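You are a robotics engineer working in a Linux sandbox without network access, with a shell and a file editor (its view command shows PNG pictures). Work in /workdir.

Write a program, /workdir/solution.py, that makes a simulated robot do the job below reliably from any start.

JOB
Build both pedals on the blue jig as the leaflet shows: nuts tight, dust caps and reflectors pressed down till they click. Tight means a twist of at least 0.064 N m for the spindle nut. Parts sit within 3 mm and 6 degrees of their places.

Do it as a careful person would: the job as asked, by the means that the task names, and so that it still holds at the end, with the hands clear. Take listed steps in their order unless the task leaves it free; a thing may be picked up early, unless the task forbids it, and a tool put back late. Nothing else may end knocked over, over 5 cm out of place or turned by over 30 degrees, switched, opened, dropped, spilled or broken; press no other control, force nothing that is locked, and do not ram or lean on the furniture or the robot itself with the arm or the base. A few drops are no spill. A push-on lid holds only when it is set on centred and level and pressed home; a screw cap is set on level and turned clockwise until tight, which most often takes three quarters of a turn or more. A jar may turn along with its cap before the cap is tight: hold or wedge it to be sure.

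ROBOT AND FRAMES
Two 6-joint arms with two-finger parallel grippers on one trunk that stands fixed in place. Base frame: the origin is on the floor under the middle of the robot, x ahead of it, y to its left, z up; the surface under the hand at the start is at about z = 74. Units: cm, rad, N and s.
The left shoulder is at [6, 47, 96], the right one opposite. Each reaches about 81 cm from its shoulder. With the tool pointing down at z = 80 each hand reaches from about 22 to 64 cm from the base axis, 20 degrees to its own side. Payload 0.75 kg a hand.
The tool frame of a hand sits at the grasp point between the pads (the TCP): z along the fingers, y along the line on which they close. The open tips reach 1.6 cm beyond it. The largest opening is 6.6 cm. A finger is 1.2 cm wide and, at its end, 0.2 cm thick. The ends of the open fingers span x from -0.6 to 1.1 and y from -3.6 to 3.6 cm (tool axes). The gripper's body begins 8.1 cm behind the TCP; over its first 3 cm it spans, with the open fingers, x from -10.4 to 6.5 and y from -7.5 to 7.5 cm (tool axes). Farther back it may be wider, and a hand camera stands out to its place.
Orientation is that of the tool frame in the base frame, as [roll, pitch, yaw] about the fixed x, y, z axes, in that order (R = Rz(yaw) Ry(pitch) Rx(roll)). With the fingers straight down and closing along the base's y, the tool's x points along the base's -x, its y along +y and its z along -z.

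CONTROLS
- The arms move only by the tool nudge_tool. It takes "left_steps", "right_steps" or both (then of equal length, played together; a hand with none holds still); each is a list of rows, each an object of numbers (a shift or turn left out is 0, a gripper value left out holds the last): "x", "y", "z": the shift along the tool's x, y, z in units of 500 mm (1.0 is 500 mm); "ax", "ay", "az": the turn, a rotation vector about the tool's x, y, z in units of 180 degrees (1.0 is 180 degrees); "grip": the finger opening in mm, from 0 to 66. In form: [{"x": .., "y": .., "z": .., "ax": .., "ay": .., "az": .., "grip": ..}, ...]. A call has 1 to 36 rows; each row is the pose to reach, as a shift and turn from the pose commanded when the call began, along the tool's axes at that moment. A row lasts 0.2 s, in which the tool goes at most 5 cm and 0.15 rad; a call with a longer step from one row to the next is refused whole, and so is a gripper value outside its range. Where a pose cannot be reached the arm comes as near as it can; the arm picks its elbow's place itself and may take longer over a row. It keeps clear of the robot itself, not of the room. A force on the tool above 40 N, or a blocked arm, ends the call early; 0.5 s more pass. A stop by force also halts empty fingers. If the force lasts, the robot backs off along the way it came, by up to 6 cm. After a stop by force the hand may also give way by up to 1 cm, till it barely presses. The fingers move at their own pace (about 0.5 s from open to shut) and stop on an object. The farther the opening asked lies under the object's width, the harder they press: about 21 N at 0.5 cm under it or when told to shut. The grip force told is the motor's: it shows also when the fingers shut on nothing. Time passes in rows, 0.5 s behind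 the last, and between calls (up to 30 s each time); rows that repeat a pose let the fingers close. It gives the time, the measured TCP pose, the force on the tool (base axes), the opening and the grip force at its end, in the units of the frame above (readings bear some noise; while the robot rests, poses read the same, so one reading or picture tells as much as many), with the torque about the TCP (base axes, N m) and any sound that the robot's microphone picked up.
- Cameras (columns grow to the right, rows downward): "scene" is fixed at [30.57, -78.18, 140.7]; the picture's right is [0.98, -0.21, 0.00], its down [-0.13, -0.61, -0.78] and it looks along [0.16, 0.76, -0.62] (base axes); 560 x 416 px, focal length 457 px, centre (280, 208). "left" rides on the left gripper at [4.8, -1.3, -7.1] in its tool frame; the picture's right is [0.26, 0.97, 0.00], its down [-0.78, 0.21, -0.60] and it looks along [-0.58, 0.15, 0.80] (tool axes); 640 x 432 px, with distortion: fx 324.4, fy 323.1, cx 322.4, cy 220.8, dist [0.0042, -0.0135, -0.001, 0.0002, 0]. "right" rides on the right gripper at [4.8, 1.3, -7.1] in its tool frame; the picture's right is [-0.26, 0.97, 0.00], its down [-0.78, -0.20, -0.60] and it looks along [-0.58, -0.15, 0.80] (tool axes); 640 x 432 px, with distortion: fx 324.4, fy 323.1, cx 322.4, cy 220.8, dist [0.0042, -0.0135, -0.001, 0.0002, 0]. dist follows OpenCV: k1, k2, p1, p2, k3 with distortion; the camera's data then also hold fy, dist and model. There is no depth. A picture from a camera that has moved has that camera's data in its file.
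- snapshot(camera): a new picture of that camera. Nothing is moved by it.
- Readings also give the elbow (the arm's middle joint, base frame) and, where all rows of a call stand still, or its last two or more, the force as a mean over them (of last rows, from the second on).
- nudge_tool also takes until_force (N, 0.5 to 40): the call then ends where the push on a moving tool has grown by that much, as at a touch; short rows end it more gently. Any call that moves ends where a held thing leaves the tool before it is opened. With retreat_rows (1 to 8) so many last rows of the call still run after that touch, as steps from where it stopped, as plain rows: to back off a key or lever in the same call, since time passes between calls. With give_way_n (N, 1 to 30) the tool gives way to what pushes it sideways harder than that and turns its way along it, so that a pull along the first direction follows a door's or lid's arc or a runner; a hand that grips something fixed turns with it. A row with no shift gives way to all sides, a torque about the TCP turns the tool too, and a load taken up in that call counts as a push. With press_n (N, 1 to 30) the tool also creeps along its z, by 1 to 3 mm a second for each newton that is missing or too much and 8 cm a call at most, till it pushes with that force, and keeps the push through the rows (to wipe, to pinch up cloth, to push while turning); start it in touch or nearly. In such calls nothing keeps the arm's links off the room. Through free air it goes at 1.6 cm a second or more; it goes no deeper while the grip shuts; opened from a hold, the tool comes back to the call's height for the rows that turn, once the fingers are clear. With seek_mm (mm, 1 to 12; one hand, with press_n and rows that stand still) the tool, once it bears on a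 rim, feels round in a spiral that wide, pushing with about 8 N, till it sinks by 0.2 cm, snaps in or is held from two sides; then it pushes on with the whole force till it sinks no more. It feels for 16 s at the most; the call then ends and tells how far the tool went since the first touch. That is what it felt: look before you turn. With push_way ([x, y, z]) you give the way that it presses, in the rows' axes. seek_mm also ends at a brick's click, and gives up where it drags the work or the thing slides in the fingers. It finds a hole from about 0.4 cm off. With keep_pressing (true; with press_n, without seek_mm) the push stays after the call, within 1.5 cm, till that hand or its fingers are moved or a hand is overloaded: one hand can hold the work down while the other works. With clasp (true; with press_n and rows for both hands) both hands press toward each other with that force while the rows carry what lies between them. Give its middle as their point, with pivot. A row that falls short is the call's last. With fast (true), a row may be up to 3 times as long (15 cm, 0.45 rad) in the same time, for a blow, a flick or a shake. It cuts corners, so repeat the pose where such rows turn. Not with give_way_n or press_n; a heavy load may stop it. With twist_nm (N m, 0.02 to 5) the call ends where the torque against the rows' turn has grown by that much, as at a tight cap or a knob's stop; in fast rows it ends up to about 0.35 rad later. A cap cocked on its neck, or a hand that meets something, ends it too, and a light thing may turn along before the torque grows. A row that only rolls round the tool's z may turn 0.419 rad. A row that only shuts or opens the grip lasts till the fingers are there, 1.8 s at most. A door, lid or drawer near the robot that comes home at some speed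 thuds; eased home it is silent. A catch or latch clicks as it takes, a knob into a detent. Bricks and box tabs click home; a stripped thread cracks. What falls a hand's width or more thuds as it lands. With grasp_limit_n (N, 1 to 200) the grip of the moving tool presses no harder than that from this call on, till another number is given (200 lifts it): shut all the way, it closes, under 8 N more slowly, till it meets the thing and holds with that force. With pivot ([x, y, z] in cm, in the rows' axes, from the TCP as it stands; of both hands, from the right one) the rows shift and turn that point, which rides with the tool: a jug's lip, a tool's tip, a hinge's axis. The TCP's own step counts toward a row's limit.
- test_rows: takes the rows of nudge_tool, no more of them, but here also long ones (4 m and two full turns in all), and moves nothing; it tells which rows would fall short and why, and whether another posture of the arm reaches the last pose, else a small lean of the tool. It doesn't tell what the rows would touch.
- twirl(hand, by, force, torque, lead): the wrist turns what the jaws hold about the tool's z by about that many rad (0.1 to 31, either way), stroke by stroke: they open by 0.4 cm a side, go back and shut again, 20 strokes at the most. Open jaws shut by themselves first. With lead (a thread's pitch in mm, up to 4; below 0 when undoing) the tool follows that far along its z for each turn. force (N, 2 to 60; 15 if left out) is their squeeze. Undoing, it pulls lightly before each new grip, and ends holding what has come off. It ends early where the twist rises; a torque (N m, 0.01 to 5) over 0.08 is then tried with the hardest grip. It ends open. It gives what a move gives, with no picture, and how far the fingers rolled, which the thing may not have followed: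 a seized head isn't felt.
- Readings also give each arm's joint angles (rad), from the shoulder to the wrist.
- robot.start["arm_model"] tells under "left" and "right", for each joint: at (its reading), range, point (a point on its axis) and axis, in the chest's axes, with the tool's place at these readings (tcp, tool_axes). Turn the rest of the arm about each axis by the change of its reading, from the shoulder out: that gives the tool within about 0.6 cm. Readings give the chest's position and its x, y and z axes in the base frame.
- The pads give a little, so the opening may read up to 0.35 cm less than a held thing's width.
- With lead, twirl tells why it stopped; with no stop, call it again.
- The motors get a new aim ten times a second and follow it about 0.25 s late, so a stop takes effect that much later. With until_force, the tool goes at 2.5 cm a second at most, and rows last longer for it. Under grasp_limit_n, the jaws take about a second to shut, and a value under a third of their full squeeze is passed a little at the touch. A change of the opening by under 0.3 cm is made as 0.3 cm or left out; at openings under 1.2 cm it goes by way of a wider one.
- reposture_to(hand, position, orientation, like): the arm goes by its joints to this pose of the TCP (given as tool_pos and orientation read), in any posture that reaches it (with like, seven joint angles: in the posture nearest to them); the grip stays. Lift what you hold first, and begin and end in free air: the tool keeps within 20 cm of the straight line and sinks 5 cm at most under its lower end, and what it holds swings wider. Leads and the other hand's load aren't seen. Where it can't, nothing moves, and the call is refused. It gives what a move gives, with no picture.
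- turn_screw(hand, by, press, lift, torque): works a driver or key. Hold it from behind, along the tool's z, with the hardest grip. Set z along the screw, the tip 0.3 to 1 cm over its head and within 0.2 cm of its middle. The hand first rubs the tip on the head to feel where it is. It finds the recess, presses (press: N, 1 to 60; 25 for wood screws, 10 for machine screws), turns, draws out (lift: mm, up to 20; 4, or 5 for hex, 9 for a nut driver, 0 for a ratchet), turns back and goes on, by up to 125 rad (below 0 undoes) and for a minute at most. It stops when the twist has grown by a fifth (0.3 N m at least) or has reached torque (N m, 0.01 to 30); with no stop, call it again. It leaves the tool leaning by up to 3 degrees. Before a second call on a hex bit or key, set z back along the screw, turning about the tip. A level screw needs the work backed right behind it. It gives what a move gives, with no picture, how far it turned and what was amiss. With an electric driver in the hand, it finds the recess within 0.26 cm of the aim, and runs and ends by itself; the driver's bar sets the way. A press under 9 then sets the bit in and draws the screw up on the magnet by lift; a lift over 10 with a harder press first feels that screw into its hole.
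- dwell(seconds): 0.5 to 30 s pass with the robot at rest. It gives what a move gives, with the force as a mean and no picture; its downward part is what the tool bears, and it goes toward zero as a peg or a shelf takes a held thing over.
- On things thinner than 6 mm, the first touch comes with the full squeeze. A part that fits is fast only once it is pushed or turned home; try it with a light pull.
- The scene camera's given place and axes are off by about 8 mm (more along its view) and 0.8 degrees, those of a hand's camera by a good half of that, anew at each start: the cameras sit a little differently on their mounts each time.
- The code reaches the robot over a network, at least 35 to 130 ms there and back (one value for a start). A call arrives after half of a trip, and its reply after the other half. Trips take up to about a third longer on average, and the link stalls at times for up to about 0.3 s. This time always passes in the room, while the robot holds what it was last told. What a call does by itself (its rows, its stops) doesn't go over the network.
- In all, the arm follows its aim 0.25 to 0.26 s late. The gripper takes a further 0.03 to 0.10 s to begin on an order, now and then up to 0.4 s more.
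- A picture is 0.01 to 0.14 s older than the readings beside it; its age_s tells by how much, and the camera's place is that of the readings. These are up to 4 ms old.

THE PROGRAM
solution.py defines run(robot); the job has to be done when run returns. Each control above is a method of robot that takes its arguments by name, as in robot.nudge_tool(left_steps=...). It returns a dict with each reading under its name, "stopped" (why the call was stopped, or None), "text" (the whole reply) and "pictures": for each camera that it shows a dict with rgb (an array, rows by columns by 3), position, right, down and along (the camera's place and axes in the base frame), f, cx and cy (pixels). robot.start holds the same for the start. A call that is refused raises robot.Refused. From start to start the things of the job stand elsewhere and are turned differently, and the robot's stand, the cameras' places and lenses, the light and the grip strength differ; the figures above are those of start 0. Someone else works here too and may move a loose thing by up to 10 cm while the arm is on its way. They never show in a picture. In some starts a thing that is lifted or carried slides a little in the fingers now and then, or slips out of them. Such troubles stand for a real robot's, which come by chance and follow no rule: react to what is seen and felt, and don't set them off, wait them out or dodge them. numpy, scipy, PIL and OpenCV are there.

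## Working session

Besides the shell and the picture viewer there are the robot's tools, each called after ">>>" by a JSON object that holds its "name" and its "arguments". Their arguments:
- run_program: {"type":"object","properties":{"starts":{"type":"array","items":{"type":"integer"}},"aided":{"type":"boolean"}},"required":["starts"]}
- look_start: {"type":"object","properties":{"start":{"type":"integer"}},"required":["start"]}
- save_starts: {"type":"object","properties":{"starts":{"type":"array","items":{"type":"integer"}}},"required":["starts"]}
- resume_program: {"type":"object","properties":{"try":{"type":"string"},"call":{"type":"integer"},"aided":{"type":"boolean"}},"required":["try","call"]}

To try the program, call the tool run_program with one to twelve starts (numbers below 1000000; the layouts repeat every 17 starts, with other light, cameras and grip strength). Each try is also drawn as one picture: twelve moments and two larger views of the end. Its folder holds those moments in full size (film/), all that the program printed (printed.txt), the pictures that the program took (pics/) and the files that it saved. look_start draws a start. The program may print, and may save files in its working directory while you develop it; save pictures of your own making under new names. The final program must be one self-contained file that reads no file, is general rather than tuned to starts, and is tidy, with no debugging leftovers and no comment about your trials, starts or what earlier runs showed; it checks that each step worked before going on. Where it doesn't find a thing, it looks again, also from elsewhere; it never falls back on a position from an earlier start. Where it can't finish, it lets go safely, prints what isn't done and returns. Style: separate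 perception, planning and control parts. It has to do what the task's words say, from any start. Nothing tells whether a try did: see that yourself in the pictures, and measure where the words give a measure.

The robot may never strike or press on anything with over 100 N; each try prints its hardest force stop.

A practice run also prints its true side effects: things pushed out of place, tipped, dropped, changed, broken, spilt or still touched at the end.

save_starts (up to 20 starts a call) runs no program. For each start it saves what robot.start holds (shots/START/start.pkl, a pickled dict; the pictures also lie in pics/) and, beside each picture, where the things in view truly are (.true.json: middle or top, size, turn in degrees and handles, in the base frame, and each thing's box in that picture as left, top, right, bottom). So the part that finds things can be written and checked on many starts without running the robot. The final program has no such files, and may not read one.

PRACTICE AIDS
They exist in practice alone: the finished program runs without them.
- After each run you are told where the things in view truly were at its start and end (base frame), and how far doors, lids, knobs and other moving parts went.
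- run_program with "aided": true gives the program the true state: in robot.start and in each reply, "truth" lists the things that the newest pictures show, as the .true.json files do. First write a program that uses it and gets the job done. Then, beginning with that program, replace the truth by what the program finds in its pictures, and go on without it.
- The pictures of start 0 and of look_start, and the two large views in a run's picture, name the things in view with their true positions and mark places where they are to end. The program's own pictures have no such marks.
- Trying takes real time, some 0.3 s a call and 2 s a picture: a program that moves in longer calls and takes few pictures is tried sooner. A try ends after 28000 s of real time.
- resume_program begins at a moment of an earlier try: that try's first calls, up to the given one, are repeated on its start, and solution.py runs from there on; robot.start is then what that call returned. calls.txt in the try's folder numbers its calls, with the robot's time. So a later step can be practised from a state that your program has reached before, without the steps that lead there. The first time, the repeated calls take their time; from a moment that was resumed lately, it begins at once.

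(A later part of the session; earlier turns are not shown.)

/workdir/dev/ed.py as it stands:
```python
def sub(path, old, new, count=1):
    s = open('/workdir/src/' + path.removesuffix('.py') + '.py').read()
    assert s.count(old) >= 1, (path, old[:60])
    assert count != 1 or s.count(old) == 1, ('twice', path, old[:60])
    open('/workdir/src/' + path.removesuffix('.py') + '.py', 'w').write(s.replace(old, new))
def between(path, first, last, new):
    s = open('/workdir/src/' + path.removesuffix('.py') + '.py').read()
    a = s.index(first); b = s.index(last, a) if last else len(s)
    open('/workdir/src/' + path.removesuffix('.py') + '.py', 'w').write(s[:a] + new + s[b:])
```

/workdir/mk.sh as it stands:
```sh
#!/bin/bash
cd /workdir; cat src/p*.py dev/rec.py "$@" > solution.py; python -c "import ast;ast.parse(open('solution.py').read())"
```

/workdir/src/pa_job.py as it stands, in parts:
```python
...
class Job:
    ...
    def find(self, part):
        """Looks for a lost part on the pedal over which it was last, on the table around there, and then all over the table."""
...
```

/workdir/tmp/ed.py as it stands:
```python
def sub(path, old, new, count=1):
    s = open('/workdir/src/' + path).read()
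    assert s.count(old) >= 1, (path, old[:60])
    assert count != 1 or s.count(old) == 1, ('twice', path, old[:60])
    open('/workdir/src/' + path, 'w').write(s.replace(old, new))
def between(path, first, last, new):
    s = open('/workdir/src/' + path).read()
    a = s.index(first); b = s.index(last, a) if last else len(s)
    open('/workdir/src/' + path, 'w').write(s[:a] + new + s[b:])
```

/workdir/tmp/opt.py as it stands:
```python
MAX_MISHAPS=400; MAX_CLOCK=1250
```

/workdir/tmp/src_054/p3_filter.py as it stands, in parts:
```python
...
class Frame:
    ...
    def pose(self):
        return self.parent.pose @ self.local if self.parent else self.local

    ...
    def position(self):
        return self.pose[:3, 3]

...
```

```bash
cd /workdir; cat src/p9_skills.py
```

```text
# ======================================================================================
# Control: what one hand does with the parts
# ======================================================================================

THIN = ('seal', 'washer', 'reflector')
GUIDED = 0.5
ASTRAY = 0.55
ON_SHOULDER = 1.05
STROKE = 48 * DEG
NUT_SQUEEZE = 20
ON_NUT = (1.05, 1.55)
ON_FLATS = 1.37
TIGHT = 0.08


class Wrench:
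    """How a hand turns a nut. It is always held the same way, so that the twists of its strokes compare;
    those of the free ones are kept. Lift is how much higher than planned it has learned to grip."""

    def __init__(self, hand, axes):
        self.hand, self.axes, self.idle, self.lift = hand, axes, [], 0.0


class Worker:
    """The skills of one arm. Each checks its own result and raises a Mishap where that is wrong."""

    TOUCH, JAMMED, BLOCKED = 3.5, 5.5, 14.0
    SLIPS = (spread([0.015, 0.005, 0.015], [0.15, 0.5, 0.15]), spread([0.15, 0.02, 0.15], [1, 5, 1]),
             spread([0.5, 0.03, 0.5], [2, 14, 2]))
    SHIFTS = (spread([0.02, 0.02, 0], [0, 0, 0.3]), spread([0.3, 0.3, 0.03], [1, 1, 5]))

    def __init__(self, robot, scene, planner, hand):
        self.scene, self.planner, self.hand, self.arm = scene, planner, hand, Arm(robot, hand)
        self.load, self.load_gap, self.parked, self.partner = None, 0.0, False, None

    # ----- moving and looking

    def _check(self, done):
        if self.load and self.hand.gap < 0.4 * self.load_gap:
            part, self.load = self.load, None
            part.lose()
            raise Mishap(f'the {part.name} has left the fingers')
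        if not done:
            raise Mishap(f'the {self.hand.name} arm was stopped')

    def move(self, target, step=2.5, **options):
        self._check(self.arm.move(target, step, **options))

    def travel(self, target, grip=None):
        self.parked = False
        path = self.planner.route(self.hand, target, max(self.hand.gap, grip or 0), self.load)
        self._check(self.arm.follow(path, grip=grip))

    def settle(self, target, point, across=0.08, height=0.08, tries=6):
        """Trims until a point of the tool is where it is at a target pose; a blocked tool eases off instead.
        Gives how far over its aim the point has stayed."""
        for left in range(tries, -1, -1):
            error = apply(target, point) - apply(self.hand.tool.pose, point)
            if np.linalg.norm(self.hand.force) > self.BLOCKED:
                self.move(self.hand.tool.pose, free=False)
                break
            if not left or np.hypot(*error[:2]) < across and abs(error[2]) < height:
                break
            self._check(self.arm.edge(point, 0.7 * error[:2], -0.7 * error[2] * (abs(error[2]) > height)))
        return -error[2]

    def back_off(self, way):
        """Draws the empty fingers back along themselves."""
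        target = backed(self.hand.tool.pose, way)
        if self.hand.reaches(target):
            self.arm.move(target, 1.2)

    def park(self):
        if not self.parked:
            spot = np.array([31, 53 * self.hand.side, 103])
            options = [pose(spot, tool_axes(0.25 * self.hand.side, 0.25) @ rz(roll * DEG)) for roll in range(0, 360, 20)]
            self.travel(min(filter(self.hand.reaches, options),
                            key=lambda tool: abs(self.hand.joints_for(tool)[5] - 0.8 * self.hand.joints[5])))
            self.parked = True

    def look(self, skip=None, spun=None):
        """Takes a picture, and fits to it the load, a body that may have spun, and the fixed things.
        A hand sees its own reflector edge on, so how that has slipped is told by the partner while it watches."""
        view = self.scene.view(self.hand)
        if self.load:
            self._follow_load(view, self.SLIPS[:1] if self.load.name == 'reflector' else self.SLIPS)
        if spun:
            self.scene.follow_spin(view, spun)
        self.scene.anchor(view, [skip, spun])
        if self.load and not self.partner.parked:
            self._follow_load(self.partner.look(spun=spun), self.SLIPS[1:])
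        return view

    def _follow_load(self, view, slips):
        view.track(self.load, slips, pose(apply(self.load.pose, self.load.grasp.point), self.hand.tool.pose[:3, :3]))
        if self.load.name == 'reflector':
            self._square(np.cross(EZ, self.load.grasp.tool[:3, 1]), 0.1 * DEG)

    def watch(self, part):
        """Comes to look at a part in the partner's hand, along the line on which the fingers close on it."""
        across = part.holder.tool.pose[:3, 1] * [1, 1, 0]
        sight = across * np.sign(across @ (part.position - self.hand.shoulder)) - 0.6 * EZ
        with contextlib.suppress(Mishap):
            self.travel(self.planner.vantage(part.position, 30, sight, [self.hand])[1], 6.6)

    # ----- taking and putting down

    def inspect(self, part, grasp):
        """Goes near a part and finds out exactly how it stands."""
        self.travel(self.planner.grasp_pose(part.pose, grasp, 1), grasp.opening)
        view = self.look(part)
        self.scene.check_loose(view, part)
        if part.parent:
            self._sight(part, view)
        elif not self.scene.spot(part, [view], part.centre, 18):
            raise Mishap(f'the {part.name} is no longer there')

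    def _sight(self, part, view):
        """Fits a part that is about to be taken; it is gone if neither its edges nor its colours show.
        A reflector in its holder can only stand as the slot does."""
        slotted = part.name == 'reflector' and part.parent is not None
        support = view.track(part, self.SHIFTS[:1] if slotted else self.SHIFTS, pose(part.centre), 0.4)
        if support < 0.4 and view.count > 12 and (support < 0.15 or view.presence(part) < 0.85):
            part.lose()
            raise Mishap(f'the {part.name} is no longer there')

    def pick(self, part, grasp):
        def target(share=0.0):
            return self.planner.grasp_pose(part.pose, grasp, share)

        pad, planned, before = apply(inverse(grasp.tool), grasp.point), target(), target(0.6)
        self.travel(before, grasp.opening)
        try:
            self._sight(part, self.look(part))
            self.move(target(0.3), 1.2)
            self._sight(part, self.look(part))
            self.move(raised(target(0.04), 0.25), 0.8)
            self.settle(raised(target(), 0.25), pad, 0.12, 0.2, 3)
            self._sight(part, self.look(part))
            if self.settle(raised(target(), -0.15 * (part.parent is None and part.name in THIN)), pad) > 0.6:
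                raise Mishap(f'something keeps the fingers from the {part.name}')
            self.arm.grip(0, 2, grasp_limit_n=GRIP_LIMITS.get(part.name, 200))
            if not max(0.12, grasp.width - 0.36) < self.hand.gap < grasp.width + 0.3:
                self.arm.grip(grasp.opening)
                part.loosen(self.SHIFTS[1], pose(part.centre))
                raise Mishap(f'the fingers missed the {part.name}')
            self._lift(part, grasp)
        except Mishap:
            part.failures.append(planned)
            self.arm.move(before, 1.2)
            raise

    def _lift(self, part, grasp):
        """Lifts a gripped part clear. If it jams in its holder and takes the tray along, both are put back."""
        tray, gripped = part.parent, self.hand.tool.pose
        self._take_up(part, grasp)
        self.move(raised(gripped, LIFT), 0.6)
        if tray and self.hand.force[2] < -self.JAMMED and self.scene.view(self.hand).match([tray])[0] < 0.6:
            self.move(gripped, 0.4, free=False)
            self._let_go().reset(tray, part.home, self.SHIFTS[0])
            part.state = 'free'
            tray.loosen(SHOVES[0])
            raise Mishap(f'the {part.name} jams in its holder')
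        self.look()

    def _take_up(self, part, grasp):
        """From now on the part rides with the tool, centred and squared by the pads."""
        tool, tray = self.hand.tool, part.parent
        part.attach(tool)
        part.local = part.local @ pose(grasp.point, turn(grasp.skew)) @ pose(-grasp.point)
        part.loosen(spread([0.05, 0.15, 0.05], 1.5 + np.linalg.norm(grasp.skew) / DEG / 4), pose(apply(part.pose, grasp.point), tool.pose[:3, :3]))
        local, rows = part.seen_from(tool)
        self.scene.belief.observe((rows[:3] - skew(local[:3, :3] @ grasp.point) @ rows[3:])[1], -apply(local, grasp.point)[1], 0.02)
        part.state, part.holder, part.grasp = 'held', self.hand, grasp
        self.load, self.load_gap = part, self.hand.gap
        self._square(EZ, DEG)
        if tray:
            tray.loosen(spread([0.08, 0.08, 0], [0, 0, 0.3]))

    def _square(self, way, doubt):
        """Takes in that a direction of the load lies along the pads."""
        local, rows = self.load.seen_from(self.hand.tool)
        way = local[:3, :3] @ way
        self.scene.belief.observe(-(skew(way) @ rows[3:])[1], -way[1], doubt)

    def _let_go(self):
        part, self.load = self.load, None
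        self.arm.grip(max(part.grasp.width + 1.0, 1.6))
        part.holder = None
        return part

    def set_down(self, goal):
        """Puts the load on the table."""
        def target(height):
            tool = goal @ inverse(self.load.local)
            return raised(tool, height + max(0, TABLE - apply(tool, PAD)[:, 2].min()))

        self.travel(target(LIFT))
        self.look()
        self.move(target(0.5), 0.6)
        self.settle(target(0.4), self.load.local[:3, 3], 0.3, 0.15, 3)
        for height in (0.0, -0.25, -0.5):
            self.move(target(height), 0.3, free=False)
            if self.hand.force[2] > self.TOUCH:
                break
        self.move(target(0), 0.3, free=False)
        part = self._let_go()
        part.reset(None, goal, self.SHIFTS[1])
        part.state = 'free'
        self.back_off(STAND_OFF)
        if not self.scene.spot(part, [self.look(part)], part.centre, 18):
            raise Mishap(f'the {part.name} did not stay where it was put')

    def drag(self, part, tool, shift):
        """Rests the shut fingertips on a loose part and draws it along; where it has got to is left to be seen."""
        self.arm.grip(0, grasp_limit_n=200)
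        self.travel(raised(tool, 3))
        self.look(part)
        self.move(raised(tool, 0.6), 0.8)
        self.look(part)
        self.settle(raised(tool, 0.4), pad_point(tool[:3, :3], 0.02), 0.15, 0.15, 3)
        part.lose()
        part.failures = [tool]
        for pressed in (raised(tool, -depth) for depth in (0.2, 0.4, 0.6)):
            self.move(pressed, 0.3, free=False)
            if self.hand.force[2] > self.JAMMED:
                break
        self._check(self.arm.follow(straight(self.hand, pressed, shifted(pressed, shift), 0.5), free=False))
        part.local = shifted(part.local, shift)
        self.move(shifted(tool, shift + 3 * EZ), 0.8)

    # ----- fitting

    def _offset(self, place):
        """How far the load lies beside the way into its place, and the height of its foot there. What counts is
        the point that meets the rim or, once the place guides the load, the point that the fingers hold."""
        local = inverse(place.base.pose) @ self.load.pose
        depth = place.fit.entry - local[2, 3]
        along = self.load.grasp.point[2] if depth > GUIDED else max(depth, 0)
        beside = (apply(local, along * EZ) - place.local(0)[:3, 3]) * [1, 1, 0]
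        return place.base.pose[:3, :3] @ beside, local[2, 3]

    def _feel(self, place, rise=0.0):
        """The offset as a picture shows it while the load may be moving the pedal, and how far that is lifted."""
        place.pedal.rock(0 if place.kind == 'spindle' else 1.2, rise)
        self.look(spun=place.pedal.body)
        found = *self._offset(place), place.pedal.sway.local[2, 3]
        place.pedal.rock(0)
        return found

    def _caught(self, place, target):
        """Whether the nut has caught its thread: lifted a little, it then takes the spindle along."""
        for aim in (0.35, 0.55, 0.75):
            self.move(target(place.fit.entry + aim), 0.6, free=False)
            if self._offset(place)[1] > place.fit.entry + 0.25:
                break
        _, height, rise = self._feel(place, 0.3)
        return rise > max(0.2, height - place.fit.entry + 0.25)

    def _sink(self, place, target, aim):
        """Lowers the load until it is deep enough to let go, or bears on something."""
        fit, stride = place.fit, 0.9
        while aim > fit.release - 0.8:
            aim = max(aim - stride, fit.release) if aim > fit.release else aim - 0.25
            self.move(target(aim), 0.3 if stride < 1 else 0.4, free=False, rest=0)
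            height = self._offset(place)[1]
            if height < fit.release + 0.15 or (self.hand.force[2] > self.TOUCH and height - aim > 0.25) or height - aim > 1:
                return
            stride = 0.3 if height - aim > 0.25 or height > fit.entry - 0.3 else 1.2

    def find_flats(self, goal):
        """Looks at the shoulder of the held spindle in several lights, while it hangs upright over its goal."""
        views = []
        for angle in (-25 * DEG, 25 * DEG, 0):
            tool = raised(goal @ pose(axes=rz(angle)) @ inverse(self.load.local), 4.5)
            if not angle or self.hand.reaches(tool) and self.planner.room(self.hand, tool, self.hand.gap)[0] > 1.5:
                self.travel(tool)
                views.append(self.look())
        with self.scene.recalling():
            self.scene.find_flats(self.load, views)

    def _twists(self, place, start, span):
        """Turns about the socket, in small steps from a start to either side, for which there is room and reach."""
        pivot, tool, steps = place.pose(0), self.hand.tool.pose, []
        for way in (1, -1):
            for angle in way * np.arange(3, span + 1, 3) * DEG:
                turned = pivot @ pose(axes=rz(angle)) @ inverse(pivot) @ tool
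                if not self.hand.reaches(turned) or self.planner.room(self.hand, turned, self.hand.gap)[0] < 0.8:
                    break
                steps.append(start + angle)
            steps += steps[-2::-1] if way > 0 else []
        return steps + [start]

    def insert(self, place, goal):
        """Lowers the load into its place. Where it meets a rim it is lifted off, moved over and lowered again.
        The tool keeps the load upright until that is guided; from then on the load may pivot in the pads.
        A spindle that bears on its shoulder is twisted until it sinks. A reflector that has slid off
        its rim is lifted straight up and stays in the hand, for a new start."""
        def target(height):
            upright, held = place.pose(height, yaw + twist), self.load.grasp.point
            axes = (upright @ inverse(self.load.local if hold is None else hold))[:3, :3]
            return pose(apply(upright, held) + lead - axes @ apply(self.load.local, held), axes)

        fit, yaw, clicks = place.fit, place.yaw_of(goal), self.arm.clicks
        hold, lead, twist = None, np.zeros(3), 0.0
        self.travel(target(fit.entry + 1.6))
        if place.end and not self.partner.load:
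            self.partner.watch(self.load)
        self.look(spun=place.pedal.body)
        height = fit.entry
        self.move(target(height + 0.9), 0.6)
        self.look()
        for hop in range(18):
            self.move(target(height + 0.4), 0.6, free=False, rest=0)
            if hop == 0:
                lead -= 0.7 * self._feel(place)[0]
            before = self.load.local if hold is None else hold
            self._sink(place, target, height + 0.4)
            beside, height, _ = self._feel(place)
            if place.end and np.linalg.norm(beside) > ASTRAY:
                return self.move(raised(self.hand.tool.pose, fit.entry + 1.6 - height), 0.6, free=False)
            deep = height < fit.deep + 0.025 * hop * (place.kind in SNAPS)
            inside = place.kind in SNAPS and self.arm.clicks > clicks or deep and np.linalg.norm(beside) < fit.snug * (1 + hop / 8)
            if self._caught(place, target) if place.kind == 'nut' and not (inside and hop > 8) else inside:
                break
            lead = np.clip(lead - 0.5 * beside, -0.6, 0.6)
            hold = before if height < fit.entry - GUIDED else None
            if place.kind == 'spindle' and height < ON_SHOULDER:
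                for twist in self._twists(place, twist, 33 if hop % 4 == 3 else 9):
                    self.move(target(height - 0.6), 0.6, free=False, rest=0)
                    if self._offset(place)[1] < height - 0.3:
                        height -= 0.6
                        break
        else:
            self.move(target(fit.entry + 1.6), 0.6, free=False)
            raise Mishap(f'the {place.kind} does not go in')
        hold = before
        self.move(target(height), 0.3, free=False)
        self._leave(place, yaw, clicks)

    def _leave(self, place, yaw, clicks):
        """Lets go of the load and sees that it has come to rest in its place."""
        part = self._let_go()
        place.clicked = place.kind in SNAPS and self.arm.clicks > clicks
        place.take(yaw)
        place.pedal.seat.loosen(spread([0.02, 0.02, 0], [0.1, 0.1, 0]))
        for way in (3.5, 3.0):
            self.back_off(way)
            if self.scene.confirms(self.look(part, place.pedal.body), part):
                return
        part.lose()
        raise Mishap(f'the {part.name} is not in its place')

    # ----- working on what is built

    def press(self, part, pedal, axes):
        """Presses a part's top with shut fingertips, ever harder, and tells whether it clicked.
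        The push aims at the socket, so that it doesn't rock the spindle, and begins only in firm touch."""
        def target(height):
            return pad_pose(part.top + height * EZ, axes, 0.02)

        def on_top():
            beside = apply(self.hand.tool.pose, tip) - apply(target(0), tip)
            return beside[2] > -0.35 and np.hypot(*beside[:2]) < 0.6

        tip, clicks = pad_point(axes, 0.02), self.arm.clicks
        self.travel(target(2))
        self.arm.grip(0, grasp_limit_n=200)
        self.look(spun=pedal.body)
        self.move(target(0.6), 0.6)
        self.look(spun=pedal.body)
        self.settle(target(0.35), tip, 0.08, 0.15, 4)
        for depth in np.arange(0.1, 0.5, 0.05):
            self.settle(target(-depth), tip, tries=1)
            if self.hand.force[2] > self.TOUCH + 1 and apply(self.hand.tool.pose, tip)[2] < apply(target(0.25), tip)[2]:
                break
        touch, way = self.hand.tool.pose, unit(pedal.seat.position - apply(target(0), tip))
        for force in range(16, SNAPS[part.name].force + 1, 8):
            if self.arm.clicks > clicks or not (
                    on_top() and self.arm.push(touch, tip, way, [*np.linspace(5, force, 1 + force // 5), force, force, force / 2, 4])):
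                break
        slid = self.arm.clicks == clicks and not on_top()
        self.move(target(2), 0.8)
        if slid:
            part.failures.append(target(0))
            raise Mishap(f'the fingertips slid off the {part.name}')
        return self.arm.clicks > clicks

    def sweep(self, body, by, end, axes):
        """Pushes the body round on its spindle by an angle."""
        def target(angle):
            return push_pose(body.pose, angle, np.sign(by), end, axes)

        start = -RUN_UP * np.sign(by)
        self.travel(raised(target(start), 3))
        self.arm.grip(0, grasp_limit_n=200)
        before = body.local
        self.look(spun=body)
        by -= turn_vector(body.local[:3, :3] @ before[:3, :3].T)[2]
        self.move(target(start), 0.8)
        self.settle(target(start), FINGER_TIP * EZ, 0.3, 0.15, 3)
        angles = np.linspace(start, by, 2 + int(abs(by - start) / (4 * DEG)))
        last = target(by + start / 3)
        self._check(self.arm.follow([self.hand.joints_for(target(angle)) for angle in angles[1:]], free=False))
        body.local = body.local @ pose(axes=rz(by))
        self.move(raised(last, 3), 0.8)
        self.look(spun=body)

    def centre_washer(self, pedal, axes):
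        """Pinches a washer to the middle. The fingertips have to pass just over the barrel's rim,
        so they go higher after meeting the barrel, and lower after missing it."""
        def target(height):
            return pad_pose(apply(pedal.sway.pose, height * EZ), axes, 0.08)

        height = NUT_HOME - 0.1
        self.travel(backed(target(height), 4), 3.2)
        self.look(spun=pedal.body)
        self.move(backed(target(height), 1.5), 1.2)
        self.look(spun=pedal.body)
        self.move(target(height), 0.8)
        for _ in range(8):
            self.settle(target(height), pad_point(axes, 0.08), 0.15, 0.05, 4)
            self.arm.grip(0, 3, grasp_limit_n=NUT_SQUEEZE)
            height += 0.06 if self.hand.gap > 2 * WASHER_RADIUS + 0.1 else -0.06
            self.arm.grip(3.2)
        self.back_off(4)

    def _twist(self, idle):
        """How much harder than in idle strokes the fingers twist; a high reading is repeated, as one alone is noisy."""
        if len(idle) < 5:
            return 0.0
        readings = [self.hand.torque[2] - np.median(idle)]
        while len(readings) < 5 and np.mean(readings) > TIGHT / 2:
            self.arm.wait()
            readings.append(self.hand.torque[2] - np.median(idle))
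        return np.mean(readings)

    def _stroke(self, target, step, idle):
        """Grips the nut and turns it on in steps, small ones once it resists; tells whether it got tight."""
        done, turned = self.arm.grip(0, grasp_limit_n=NUT_SQUEEZE), 0.0
        while ON_NUT[0] < self.hand.gap < ON_NUT[1]:
            self._check(done)
            twist = self._twist(idle)
            resists = twist > TIGHT / 2
            if twist < TIGHT and turned >= STROKE + 12 * DEG * resists:
                idle += [] if resists else [self.hand.torque[2]]
                break
            ahead = turned + 6 * DEG if resists else min(turned + step, STROKE)
            angles = np.linspace(turned, ahead, 2 + int((ahead - turned) / (8.1 * DEG)))[1:]
            done = self.arm.follow([self.hand.joints_for(raised(target(angle), -0.15)) for angle in angles], free=False, rest=0)
            if twist >= TIGHT and turned > 0:
                return True
            turned = ahead
        return False

    def screw(self, nut, pedal, wrench, strokes):
        """Runs the nut down by some strokes and tells whether it got tight. Fingers that have slid off the nut
        draw back before they open, and grip lower if that goes on. They grip higher while their gap is that of
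        the washer, and don't turn at all at a wider one, since that would squeeze the washer out."""
        def target(turned):
            middle = max(nut.local[2, 3] + 0.3, NUT_HOME + 0.5) + wrench.lift
            return pad_pose(apply(pedal.sway.pose, middle * EZ), rz(-turned) @ wrench.axes, 0.4)

        wide, missed = 0, 0
        for stroke in range(strokes):
            if stroke == 0 or missed:
                self.travel(backed(target(0), 4), 2.3)
                self.look(spun=pedal.body)
                self.move(backed(target(0), 1.5), 1.2)
            if stroke % 4 == 0 or missed:
                nut.loosen(spread([0, 0, 0.03 + 0.1 * missed], [0, 0, 15]))
                view = self.look(spun=pedal.body)
                if missed > 2 and not self.scene.confirms(view, nut):
                    nut.lose()
                    raise Mishap('the nut has come off')
            self.move(target(0), 2.9)
            self.settle(target(0), pad_point(wrench.axes, 0.4), 0.15, 0.1, 4)
            near = nut.local[2, 3] < NUT_HOME + 0.14
            try:
                tight, gap = self._stroke(target, STROKE / 4 if near else STROKE, wrench.idle), self.hand.gap
            finally:
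                if self.hand.gap < ON_NUT[0]:
                    self.back_off(3)
                self.arm.grip(2.3)
            if tight:
                return True
            wide, missed = (wide + 1) * (gap > ON_FLATS), (missed + 1) * (gap < ON_NUT[0])
            wrench.lift = np.clip(wrench.lift + 0.05 * (wide > 3) + 0.08 * (gap > ON_NUT[1]) - 0.06 * (missed > 1), -0.3, 0.2)
            if gap > ON_NUT[1]:
                raise Mishap('the fingers have gripped under the nut')
            if not missed:
                closing = (inverse(pedal.sway.pose) @ self.hand.tool.pose)[:2, 1]
                nut.local = pose(max(nut.local[2, 3] - NUT_PITCH / 6, NUT_HOME) * EZ, rz(math.atan2(*closing[::-1])))
        return False
```

```bash
cd /workdir; cat dev/dry.py; cat dev/dryall.sh; cat dev/stop_on.py; cat dev/rec.py; cat src/p2_things.py
```

```text
"""dry.py N...: the whole job on a kinematic stand-in, vision stubbed out, from the survey checkpoints"""
import sys, os, pickle, glob, time
N = int(sys.argv[1]); os.makedirs(f'/workdir/tmp/dry{N}', exist_ok=True); os.chdir(f'/workdir/tmp/dry{N}')
if os.path.exists('log.txt'): os.remove('log.txt')
exec(compile(''.join(open(f).read() for f in sorted(glob.glob('/workdir/src/p*.py'))) + open('/workdir/dev/rec.py').read(), 'all.py', 'exec'))
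class Fake:
    class Refused(Exception): pass
    def __init__(s, n):
        s.start = pickle.load(open(f'/workdir/shots/{n}/start.pkl', 'rb')); s.state = dict(s.start); s.cmd = {}; s.t = 0; s.width = 0; s.click = False; s.force = 0
    def nudge_tool(s, **k):
        h = 'left' if 'left_steps' in k else 'right'; r = k[h + '_steps'][-1]; s.t += .7 + .2 * len(k[h + '_steps'])
        T = s.cmd[h] = s.cmd[h] @ pose(50 * np.array([r[a] for a in 'xyz']), turn(math.pi * np.array([r['a' + a] for a in 'xyz'])))
        s.state.update({h + '_tool_pos': T[:3, 3], h + '_orientation': Rotation.from_matrix(T[:3, :3]).as_euler('xyz'), 'stopped': None, 'clock': s.t, h + '_ft_force': [0, 0, s.force]})
        if 'grip' in r: s.state[h + '_finger_gap'] = max(r['grip'] / 10, s.width)
        return dict(s.state, **({'heard': 'snap'} if s.click else {}))
fake = Fake(N); REC = Recorder(fake)
ck = sorted(glob.glob(f'/workdir/runs/03[56]_start{N}/ck/*.pkl'))[0]; job = restore(ck, REC)
for h in job.scene.hands: h.links.parent = getattr(h.links, 'base', None) or h.links.parent
for w in job.workers.values(): w.arm.command = fake.cmd[w.hand.name] = w.hand.latest; fake.state[w.hand.name + '_finger_gap'] = w.hand.gap
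Arm._band = lambda s, q, h: np.zeros(6)
class Dummy:
    count = 100
    def fit(s, *a): return 1
    def track(s, *a): return 1
Worker.look = lambda s, skip=None, spun=None: Dummy()
Worker._caught = lambda *a: True
hook(Job, 'bring_forward', before=lambda j, place: say('== BUILD', str(place) + '(early)', 't=0'))
Scene.check_loose = lambda *a: None
Scene.confirms = staticmethod(lambda *a: True)
Place.clicked = False
Dummy.presence = lambda *a: 1
def spot(s, part, *a): part.state = 'free'; return True
Scene.spot = spot
draw = lambda v: None
def setw(w): fake.width = w
hook(Worker, 'pick', before=lambda w, part, g: setw(g.width))
hook(Worker, '_let_go', before=lambda w: setw(0))
hook(Worker, 'press', before=lambda *a: (setw(0), setattr(fake, 'force', 5)), after=lambda *a: setattr(fake, 'force', 0))
def push(a, *x): a.clicks += 1; return True
Arm.push = push
def tighten(w, nut, pedal, axes):
    w.travel(backed(pad_pose(apply(pedal.sway.pose, 12.5 * EZ), axes, .3), 4), 2.3); w.move(pad_pose(apply(pedal.sway.pose, 12.5 * EZ), axes, .3)); say('tighten', w.hand.name, att(w.hand.tool.pose))
Worker.screw = lambda w, nut, pedal, axes, idle, n: tighten(w, nut, pedal, axes) or True
Dummy.washer_offset = lambda *a: np.zeros(3)
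Place.wrench = None
job.sights = 1
for p in job.scene.parts: p.failures = []; p.tray = p.home = None
job.scene.jig.shape = jig_shape()
def inserted(r, w, place, goal): pass
hook(Job, 'leg', after=lambda l, s, place, detour=None: l.hand is None or say('plan %.1f' % l.cost, l.hand.name, 'final' if l.final else 'REST', 'pt', l.grasp.point, 'skew %.0f way %s' % (np.linalg.norm(l.grasp.skew) / DEG, l.grasp.ways[0]), att(place.part.pose @ l.grasp.tool), '->', att(l.target @ l.grasp.tool)))
hook(Planner, 'fingertips', after=lambda r, *a, **k: say('tips %.1f' % r[0], r[1].name, att(pose(axes=r[2]))))
hook(Worker, 'sweep', after=lambda r, w, body, by, *a: say('swept by %.0f' % (by / DEG), w.hand.name, where(body)))
hook(Job, 'build', before=lambda j, place: say('== BUILD', place, 't=%.0f cpu=%.0f' % (REC.clock, time.process_time())))
hook(Worker, 'watch', after=watched)
def mishap(s, *a): Exception.__init__(s, *a); say('MISHAP', *a)
Mishap.__init__ = mishap
def watch(a, path, *x, **k):
    w = job.workers[a.hand]
    if len(path) > 5 and k.get('free', True):
        rooms = np.array([job.planner.room(a.hand, a.hand.tool_at(q), a.hand.gap, w.load) for q in path])
        if rooms[:, 0].min() < .5: say('  TIGHT', rooms.min(0))
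    bad = np.abs(a.kinematics.confine(np.array(path)) - path).max(1) > .002
    if bad.any(): say('  LIMIT', np.array(path)[bad][0])
hook(Arm, 'follow', before=watch)
if len(sys.argv) > 2:
    import cProfile; cProfile.run('job.work()', 'prof')
else: job.work()
job.finish(); say('END t=%.0f cpu=%.0f' % (REC.clock, time.process_time()))
#!/bin/bash
cd /workdir; printf '%s\n' "$@" | OMP_NUM_THREADS=1 xargs -P2 -I{} sh -c 'timeout 280 python dev/dry.py {} 2>&1 | tail -n 3 | cut -c1-100 | sed "s/^/{}: /"'
def prepare(job):
    seen = []
    inner = Mishap.__init__
    def m(s, *a):
        inner(s, *a); seen.append(a)
    Mishap.__init__ = m
    def stop(*a):
        if len(seen) >= globals().get('MAX_MISHAPS', 8) or REC.clock > globals().get('MAX_CLOCK', 3300): raise Halt
    hook(Job, 'build', before=stop)


# ---- development only ----
import pickle, time, sys, types, os, traceback
np.set_printoptions(suppress=True, precision=2, linewidth=200)
LOG = open('log.txt', 'a', buffering=1)
import builtins
def say(*a): builtins.print('#%d' % REC.count, *a, file=LOG)
def print(*a):
    say('PRINT', *a)
    if not a[0].startswith('Mishap'): builtins.print(str(a[0])[-300:] if 'Not done' not in a[0] else a[0][:90])
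class Recorder:
    def __init__(s, robot, first=0): s.r, s.start, s.Refused, s.count, s.clock, s.calls = robot, robot.start, robot.Refused, first, 0, open('calls.pkl', 'wb')
    def __getattr__(s, name):
        if name.startswith('__'): raise AttributeError(name)
        def call(**kw):
            out = getattr(s.r, name)(**kw); s.count += 1; s.clock = out.get('clock', s.clock); s.last = out
            slim = dict(out, pictures={k: {a: b for a, b in p.items() if a != 'rgb'} for k, p in out.get('pictures', {}).items()}); slim.pop('text', None)
            pickle.dump((s.count, name, kw, slim), s.calls); s.calls.flush()
            if out.get('stopped'): say('STOP', out['stopped'])
            for k in out:
                if 'hear' in k or 'reach' in k: say(k, out[k])
            return out
        return call
class _P(pickle.Pickler):
    def persistent_id(s, o):
        if isinstance(o, Recorder): return 'robot'
        if isinstance(o, type) and globals().get(o.__name__) is o and o.__name__ not in ('ConvexHull', 'Rotation'): return 'class ' + o.__name__
        for k, v in SHAPES.items():
            if o is v: return 'shape ' + k
def checkpoint(job):
    os.makedirs('ck', exist_ok=True)
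    with open('ck/%d.pkl' % REC.count, 'wb') as f: _P(f).dump(job)
def restore(path, robot):
    class U(pickle.Unpickler):
        def persistent_load(s, k): return robot if k == 'robot' else globals()[k[6:]] if k.startswith('class') else SHAPES[k[6:]]
    job = U(open(path, 'rb')).load()
    for p in job.places: p.fit = FITS[p.kind]
    for h, w in job.workers.items(): w.partner = job.workers[job.scene.other(h)]
    return job
def draw(view):
    os.makedirs('v', exist_ok=True); zero = view.belief.zero()
    cv2.imwrite('v/%d.jpg' % view.number, view.rgb[..., ::-1], [cv2.IMWRITE_JPEG_QUALITY, 96])
    pts = [view._motion(o, zero)[0] for o in view.outlines([t for t in view.things if t.name != 'tray' or 1], zero, 4.0)]
    np.save('v/%d.npy' % view.number, np.vstack(pts).astype(np.float32) if pts else np.zeros((0, 2)))
def safely(f, *a, **k):
    try: f(*a, **k)
    except (Halt, Mishap): raise
    except Exception as e: say('HOOK ERROR', repr(e)[:150])
def hook(cls, name, before=None, after=None):
    inner = cls.__dict__[name]; static = isinstance(inner, staticmethod); inner = getattr(cls, name)
    def f(*a, **k):
        if before: safely(before, *a, **k)
        r = inner(*a, **k)
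        if after: safely(after, r, *a, **k)
        return r
    setattr(cls, name, staticmethod(f) if static else f)
def att(T): return 'az %.0f lean %.0f at %s' % (math.atan2(T[1, 2], T[0, 2]) / DEG, math.atan2(-T[2, 0], -T[2, 2]) / DEG, T[:3, 3].round(1))
def where(p): return '%s %s %s tilt %.0f yaw %.0f' % (p.name, getattr(p, 'state', 'FIXED'), apply(p.pose, p.shape.middle).round(1), angle_between(p.axis, EZ) / DEG, math.atan2(p.pose[1, 0], p.pose[0, 0]) / DEG)
def watched(r, w, part):
    cam = w.hand.camera.pose; across = part.holder.tool.pose[:3, 1]; ray = unit(part.position - cam[:3, 3])
    body = np.vstack(w.planner._points(part.holder, part.holder.tool.pose, .4, None)[0]) - cam[:3, 3]
    clear = np.linalg.norm(np.cross(body, ray), axis=1)[body @ ray < np.linalg.norm(part.position - cam[:3, 3])]
    say('WATCH', w.hand.name, 'parked' if w.parked else '', 'off %.0f' % (math.acos(abs(unit(ray * [1, 1, 0]) @ across)) / DEG), 'elev %.0f' % (math.asin(-ray[2]) / DEG), 'apart %.1f' % w.planner.apart(w.hand, w.hand.tool.pose), 'clear %.1f' % clear.min(initial=99), att(w.hand.tool.pose))
def instrument():
    hook(Worker, 'watch', after=watched)
    def numbered(r, scene, hand): r.number = REC.count; r.notes = []
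    hook(Scene, 'view', after=numbered)
    hook(View, 'fit', after=lambda r, v, things, *a: hasattr(v, 'notes') and v.count and v.notes.append('%s %.2f/%d' % (things[0].name[:5], r, v.count)))
    hook(View, 'track', after=lambda r, v, t, *a: say('  track %s %.2f/%d' % (t.name, r, v.count), (t.local[:3, 3], turn_vector(t.local[:3, :3]) / DEG) if t.parent and t.state == 'held' else where(t)) or (getattr(t, 'state', 0) != 'held' and draw(v)))
    hook(Worker, 'look', after=lambda v, w, *a, **k: (say('  look', w.hand.name, *v.notes), draw(v)))
    hook(Scene, 'spot', after=lambda r, s, p, views, *a: (say('spot', r, where(p), [(v.number, v.notes[-1]) for v in views[-3:] if v.notes]), [draw(v.recall(s.things)) for v in views]))
    hook(Scene, 'find_flats', before=lambda p, views: say('flats', [int(2 * np.argmin(v.recall().shading_errors(p, np.arange(-90, 90, 2) * DEG)) - 90) for v in views]))
    hook(HandView, 'washer_offset', after=lambda r, *a: say('washer', r[:2]))
    hook(Scene, 'confirms', after=lambda r, v, p: say('confirms', r, p.name, v.notes[-1:], 'presence %.2f' % v.presence(p)))
    hook(Planner, 'pressing', after=lambda r, *a: say('  pressing %.1f' % r[0], r[1].name, att(pose(axes=r[2]))))
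    hook(Hunt, 'leads', after=lambda r, h, *a: say('leads', [apply(T, h.shape.middle).round(1) for T in r]))
    hook(Job, 'leg', after=lambda l, s, place, detour=None: l.hand is None or say('plan %.1f' % l.cost, l.hand.name, 'final' if l.final else 'REST', 'pt', l.grasp.point, 'skew %.0f way %s' % (np.linalg.norm(l.grasp.skew) / DEG, l.grasp.ways[0]), att(place.part.pose @ l.grasp.tool), '->', att(l.target @ l.grasp.tool)))
    hook(Worker, '_feel', after=lambda r, w, place, *a: say(' feel', r[0][:2] * 10, 'h %.2f up %.2f' % r[1:], 'F', w.hand.force))
    hook(Worker, '_sink', after=lambda r, w, place, *a: say(' sunk to %.2f' % w._offset(place)[1], 'F', w.hand.force))
    hook(Worker, 'settle', after=lambda r, w, T, pt, *a, **k: say('  settled', (apply(w.hand.tool.pose, pt) - apply(T, pt)) * 10, 'F', w.hand.force))
    hook(Arm, 'grip', after=lambda r, a, o, *x, **k: say('  grip', o, 'gap', a.hand.gap, 'N', a.hand.squeeze, 'Fz', a.hand.force[2], 'tz', a.hand.torque[2]))
    hook(Arm, 'push', after=lambda r, a, T, pt, way, fs: say(' push', max(fs), r, (apply(a.hand.tool.pose, pt) - apply(T, pt)) * 10, 'F', a.hand.force, 'gap', a.hand.gap))
    hook(Worker, '_twist', after=lambda r, w, idle: say('  twist %.3f' % r, 'gap', w.hand.gap, 'Fz', w.hand.force[2], 'z %.2f' % w.hand.latest[2, 3]))
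    hook(Worker, '_stroke', after=lambda r, w, t, step, idle: say(' stroke', 'tight' if r else 'free' if w.hand.gap > 1.05 else 'lost', 'from %.0f' % (step / DEG), 'n', len(idle)))
    hook(Job, 'bring_forward', before=lambda j, place: say('== FORWARD', place))
    for n in ('inspect', 'pick', 'insert', 'set_down', 'press', 'sweep', 'screw', 'centre_washer'): hook(Worker, n, before=lambda w, *a, n=n: say(n.upper(), w.hand.name))
    hook(Worker, 'sweep', after=lambda r, w, body, by, *a: say('swept by %.0f' % (by / DEG), where(body)))
    hook(Worker, 'drag', before=lambda w, p, T, s: say('DRAG', w.hand.name, where(p), att(T), 'by', s), after=lambda r, w, *a: say('dragged F', w.hand.force))
    hook(Job, 'find', before=lambda j, p, *a: say('FIND', where(p)))
    hook(Job, 'build', before=lambda j, place: (say('== BUILD', place, 't=%.0f cpu=%.0f' % (REC.clock, time.process_time())), checkpoint(j)))
    hook(Job, 'explore', after=lambda r, j: (say('jig', j.scene.jig.position, 'leaflet', j.scene.leaflet.position), checkpoint(j)))
    def mishap(s, *a): Exception.__init__(s, *a); say('MISHAP', *a)
    Mishap.__init__ = mishap
class Halt(Exception): pass
def jump(job, call):
    """the checkpoint is older than the moment resumed: take up the arms as they are"""
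    REC.count = call
    for w in job.workers.values():
        w.hand.read(REC.start); w.arm._take_up_command(); w.parked = False
def run(robot):
    global REC
    REC = Recorder(robot); instrument(); path = globals().get('RESUME')
    if path: REC.count = int(os.path.basename(path)[:-4])
    job = restore(path, REC) if path else Job(REC)
    if 'prepare' in globals(): prepare(job)
    try: job.work()
    except Halt: pass
    except Exception: say(traceback.format_exc()); print(traceback.format_exc()[-600:])
    say('END t=%.0f cpu=%.0f' % (REC.clock, time.process_time())); checkpoint(job); job.finish()
TABLE = 74.0
TRAY_HEIGHT = 1.4
JIG_TOP = 3.1
SOCKET_Y = 6.8
SOCKET_FLOOR = 1.2
PEG_HEIGHT = 0.9
SPINDLE_LENGTH = 12.6
SHOULDER_RADIUS = 0.88
HALF_FLAT = 31.5 * DEG
FRAME_TOP = 8.31
CHANNEL_X = 4.3
REFLECTOR_LENGTH = 6.2
WASHER_RADIUS = 0.8
NUT_HOME = 11.67
NUT_PITCH = 0.125
CAP_HEIGHT = 2.0
FINGER_TIP = 1.6

# Where the left tray holds its parts, from the middle of its row of rings; the right one mirrors it.
TRAY_PLACES = {'spindle': (15.2, -8.7, 0), 'seal': (0, -8.7, PEG_HEIGHT), 'inner bearing': (0, -2.9, PEG_HEIGHT),
               'outer bearing': (0, 2.9, PEG_HEIGHT), 'washer': (0, 8.7, PEG_HEIGHT), 'nut': (7.2, -8.7, PEG_HEIGHT),
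               'reflector 1': (7.2, 3.1, 0), 'reflector 2': (7.2, 8.9, 0)}


def tray_shape(side):
    solids = [box((-3.47, 19.42), (-12.34 * side, 12.56 * side), (-TRAY_HEIGHT, 0), 'wood'),
              cylinder(1.7, (0, 0.37), 'white', (15.26, 4.32 * side)),
              cylinder(0.5, (0, 2.4), 'white', (15.26, 4.32 * side), 8)]
    for name, (x, y, z) in TRAY_PLACES.items():
        y *= side
        if z:
            solids.append(cylinder(0.6, (0, z - 0.01), 'steel', (x, y), 8))
        else:
            half_x, half_y, top = (1.3, 1.4, 1.5) if name == 'spindle' else (1.1, 0.7, 1.4)
            solids.append(box((x - half_x, x + half_x), (y - half_y, y + half_y), (0, top), 'wood'))
    return Shape(solids, outlined=2)


def jig_shape():
    """The plate, the block, its sockets and screws, and last the place of its lettering."""
    solids = [box(3.59, 10.81, (0, 0.5), 'plate'), box(1.83, 9.2, (0.5, JIG_TOP), 'jig')]
    for end in (-1, 1):
        solids.append(box(0.77, (end * SOCKET_Y - 0.89, end * SOCKET_Y + 0.89), (1, JIG_TOP + 0.003), 'socket'))
        solids += [cylinder(0.44, (0.1, 0.56), 'screw', (x, end * 10.01), 12) for x in (-2.81, 2.81)]
    return Shape(solids + [box(0.8, 3.6, (1, JIG_TOP + 0.003), 'jig')], outlined=len(solids))


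def leaflet_shape():
    """The leaning card, from the middle of its foot."""
    corners = [(x + back, y, z) for x, z in ((0, 0), (15, 26)) for y in (-21.2, 21.2) for back in (0, 0.4)]
    return Shape([(np.array(corners, float), 'white')])


def body_shape():
    """The pedal body, with its barrel along z and its channels at the ends of x.
    The barrel is a little short, so that the bearing in its bore shows."""
    solids = [cylinder(1.28, (0, 1.55), 'green'), cylinder((1.28, 0.91), (1.55, 2.6), 'green'),
              cylinder(0.91, (2.6, 6.4), 'green'), cylinder((0.91, 1.03), (6.4, 7.25), 'green'),
              cylinder(1.03, (7.25, 8.7), 'green'), cylinder(0.87, (8.3, 8.703), 'bore')]
    for end in (-1, 1):
        for x, y, z in (((1.03, 4), 0.99, (7.48, FRAME_TOP)), ((1.03, 4), 0.99, (0.69, 1.47)),
                        ((0.9, 3.5), 0.28, (4.11, 4.87)), ((3.45, 4), 0.99, (1.47, 7.48)),
                        ((4, 4.75), 0.75, (1.45, 2)), ((4, 4.75), (0.75, 0.99), (1.45, FRAME_TOP)),
                        ((4, 4.75), (-0.75, -0.99), (1.45, FRAME_TOP)), ((4.6, 4.75), (0.56, 0.75), (2, FRAME_TOP)),
                        ((4.6, 4.75), (-0.56, -0.75), (2, FRAME_TOP))):
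            solids.append(box(end * np.array(x), y, z, 'green'))
    return Shape(solids)


def finger_shape(side):
    """One finger in the tool's axes, with the gap shut; its wedge gives edges and its root only hides."""
    wedge = [(x, y, FINGER_TIP) for x in (-0.17, 0.82) for y in (0, 0.18)]
    wedge += [(-1.79, 0.44, -3), (-1.79, 2.18, -3), (1.32, 0.44, -3), (1.74, 2.18, -3)]
    root = [(-1.6, 0.42, -2.4), (1.6, 0.42, -2.4), (-1.6, 2.0, -2.4), (1.7, 2.1, -2.4), (2.6, 0.5, -3.2),
            (2.7, 2.9, -3.2), (0, 3.4, -4), (2.7, 0.8, -8), (2.7, 3.6, -8), (-3.4, 0.8, -8), (-3.4, 3.6, -8)]
    return Shape([(np.array(points) * [1, side, 1], 'finger') for points in (wedge, root)], outlined=1)


def spindle_shape():
    """The spindle, foot down. Its shoulder is round, with a flat toward each end of x."""
    arcs = [(*rz(angle)[:2, 0] * end * SHOULDER_RADIUS, z)
            for angle in np.linspace(HALF_FLAT, math.pi - HALF_FLAT, 9) for end in (1, -1) for z in (1.2, 2.05)]
    return Shape([cylinder(0.69, (0, 1.2), 'shiny'), (np.array(arcs), 'nut'), cylinder(1.05, (2.05, 2.35), 'shiny'),
                  cylinder(0.59, (2.35, 3.3), 'shiny'), cylinder((0.59, 0.36), (3.3, 10), 'shiny'),
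                  cylinder(0.36, (10, 11.4), 'shiny'), cylinder(0.36, (11.4, SPINDLE_LENGTH), 'steel')])


SHAPES = {
    'spindle': spindle_shape(),
    'seal': ring_shape(0.3, 0.6, (1.08, 'black')),
    'inner bearing': ring_shape(0.5, 0.6, (1.07, 'steel'), (0.93, 'blue'), (0.73, 'steel')),
    'outer bearing': ring_shape(0.5, 0.39, (0.81, 'steel'), (0.67, 'red'), (0.52, 'steel')),
    'washer': ring_shape(0.2, 0.4, (WASHER_RADIUS, 'brass')),
    'nut': ring_shape(0.6, 0.43, (0.74, 'nut'), sides=6),
    'cap': Shape([cylinder(1.29, (0, 1.62), 'black'), cylinder((1.29, 1.09), (1.62, CAP_HEIGHT), 'black'),
                  cylinder(1.03, (-0.003, 1.8), 'hollow')], outlined=2, bore='blind'),
    'reflector': Shape([box(0.21, 0.64, (0, 5.6), 'orange'), box(0.22, 0.66, (5.6, REFLECTOR_LENGTH), 'black')]),
    'body': body_shape()}

# The least turn about z, in degrees, after which a part looks the same; the others are round.
PERIODS = {'spindle': 180, 'nut': 60, 'reflector': 180, 'body': 180}

# How a part rests steadily on a level top, and how else it may land there.
UPRIGHT, INVERTED, LYING, LYING_TURNED = np.eye(3), ry(math.pi), ry(90 * DEG), ry(90 * DEG) @ rz(90 * DEG)
RESTS = {kind: [UPRIGHT] for kind in SHAPES} | {'spindle': [ry(93.7 * DEG), UPRIGHT], 'reflector': [LYING],
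                                                'cap': [UPRIGHT, INVERTED, LYING]}
LANDINGS = {kind: [LYING] for kind in SHAPES} | {'spindle': [], 'reflector': [LYING_TURNED, UPRIGHT], 'cap': [],
                                                 'body': [ry(1 * DEG) @ LYING_TURNED, LYING, INVERTED]}


def resting(shape, axes, spot):
    """The pose in which a shape with some axes has its middle over a spot and touches the spot's level."""
    middle = axes @ shape.middle
    return pose(spot - [middle[0], middle[1], (shape.points @ axes[2]).min()], axes)


def flipped(shape, place):
    """The pose of a shape that is turned end for end about its middle."""
    axes = place[:3, :3]
    pivot = EZ if abs(axes[2, 2]) < 0.1 else axes[:, np.argmax(np.abs(axes[2, :2]))]
    return pose(apply(place, shape.middle), turn(math.pi * pivot) @ axes) @ pose(-shape.middle)
```

```bash
cd /workdir; sed -n 1,140p src/p6_scene.py | head -n 0; grep -n "def lose" -A12 src/p*.py; grep -n "position.any" src/p*.py; grep -n "def reset" -A10 src/p*.py; grep -n "'lost'" src/p*.py
```

```text
src/p6_scene.py:238:    def lose(self):
src/p6_scene.py-239-        self.attach(None)
src/p6_scene.py-240-        self.state, self.holder = 'lost', None
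src/p6_scene.py-241-
src/p6_scene.py-242-
src/p6_scene.py-243-class Pedal:
src/p6_scene.py-244-    """One socket of the jig. A spindle rocks in it under a push, so all that is built rides on a frame that may sway."""
src/p6_scene.py-245-
src/p6_scene.py-246-    def __init__(self, jig, side):
src/p6_scene.py-247-        self.side, self.body = side, None
src/p6_scene.py-248-        self.seat = Frame(jig.belief, jig, pose((0, side * SOCKET_Y, SOCKET_FLOOR)), spread(0.03, [0.4, 0.4, 0]))
src/p6_scene.py-249-        self.sway = Frame(jig.belief, self.seat, pose(), spread(0, 0))
src/p6_scene.py-250-
src/pa_job.py:184:            if lost.state == 'lost' and lost is not part and lost.position.any():
src/p3_filter.py:95:    def reset(self, parent, local, sigmas):
src/p3_filter.py-96-        """Forgets what was known and starts from a new pose."""
src/p3_filter.py-97-        self.parent, self.local = parent, local
src/p3_filter.py-98-        self.belief.cov[self.rows] = 0
src/p3_filter.py-99-        self.belief.cov[:, self.rows] = 0
src/p3_filter.py-100-        self.loosen(sigmas)
src/p3_filter.py-101-
src/p3_filter.py-102-    def attach(self, parent):
src/p3_filter.py-103-        """Keeps the pose and what is known of it, but moves with another parent from now on."""
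src/p3_filter.py-104-        zero, cov = self.belief.zero(), self.belief.cov
src/p3_filter.py-105-        own, jacobian = self.placed(zero)
src/p6_scene.py:222:    """A part of a pedal. Its state is 'lost', 'free', 'held' or 'built'; a held one has a holder and a grasp.
src/p6_scene.py:227:        self.state, self.holder, self.grasp = 'lost', None, None
src/p6_scene.py:240:        self.state, self.holder = 'lost', None
src/p6_scene.py:282:        return self.fixed + [part for part in self.parts if part.state != 'lost']
src/p6_scene.py:383:        last, part.state = part.pose, 'lost'
src/pa_job.py:72:                if part.state == 'lost':
src/pa_job.py:75:            if part.state == 'lost':
src/pa_job.py:135:        return part.state != 'lost'
src/pa_job.py:178:        return part.state == 'lost'
src/pa_job.py:184:            if lost.state == 'lost' and lost is not part and lost.position.any():
src/pa_job.py:189:        if part.state == 'lost':
```

```bash
cd /workdir/dev; python - <<'EOF'
from ed import *
sub('pa_job', """            if lost.state == 'lost' and lost is not part and lost.position.any():
                with contextlib.suppress(Mishap):
                    self.find(lost)
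""", """            if lost.state == 'lost' and lost is not part and lost.position.any():
                try:
                    self.find(lost)
                except Mishap:
                    lost.local = pose()
""")
EOF
cd /workdir
sed -i 's/^Worker.screw = lambda w, nut, pedal, axes, idle, n: tighten(w, nut, pedal, axes) or True/Worker.screw = lambda w, nut, pedal, wrench, n: tighten(w, nut, pedal, wrench.axes) or True/' dev/dry.py
grep -n "def on_table" -A5 src/p*.py
OMP_NUM_THREADS=1 dev/dryall.sh 0 1 2 3 4 5 6 7 8 9 10 11 12 13 14 15 16 2>&1 | grep -v "^$" | tail -n 60
```

```text
src/p6_scene.py:33:def on_table(points):
src/p6_scene.py-34-    return np.all((points[..., :2] > TABLE_AREA[0]) & (points[..., :2] < TABLE_AREA[1]), axis=-1)
src/p6_scene.py-35-
src/p6_scene.py-36-
src/p6_scene.py-37-class HandView(View):
src/p6_scene.py-38-    """A picture by a hand's camera, with the colour class of each pixel and what the fingers leave free."""
0: Both pedals are built.
1: Both pedals are built.
3: Both pedals are built.
2: Both pedals are built.
4: Both pedals are built.
5: Both pedals are built.
7: Both pedals are built.
6: Both pedals are built.
8: Both pedals are built.
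10: Both pedals are built.
9: Both pedals are built.
11: Both pedals are built.
12: Both pedals are built.
13: Both pedals are built.
14: Both pedals are built.
15: Both pedals are built.
16: Both pedals are built.
```

```bash
cd /workdir; cp -r src tmp/src_056; echo 'MAX_MISHAPS=400; MAX_CLOCK=3300' > tmp/opt.py; ./mk.sh tmp/opt.py dev/stop_on.py; cp solution.py tmp/solution_056.py; tail -n 15 solution.py; df -h /workdir | tail -n 1
```

```text
    if 'prepare' in globals(): prepare(job)
    try: job.work()
    except Halt: pass
    except Exception: say(traceback.format_exc()); print(traceback.format_exc()[-600:])
    say('END t=%.0f cpu=%.0f' % (REC.clock, time.process_time())); checkpoint(job); job.finish()
MAX_MISHAPS=400; MAX_CLOCK=3300
def prepare(job):
    seen = []
    inner = Mishap.__init__
    def m(s, *a):
        inner(s, *a); seen.append(a)
    Mishap.__init__ = m
    def stop(*a):
        if len(seen) >= globals().get('MAX_MISHAPS', 8) or REC.clock > globals().get('MAX_CLOCK', 3300): raise Halt
    hook(Job, 'build', before=stop)
/dev/vda        252G   19G   63G  24% /
```

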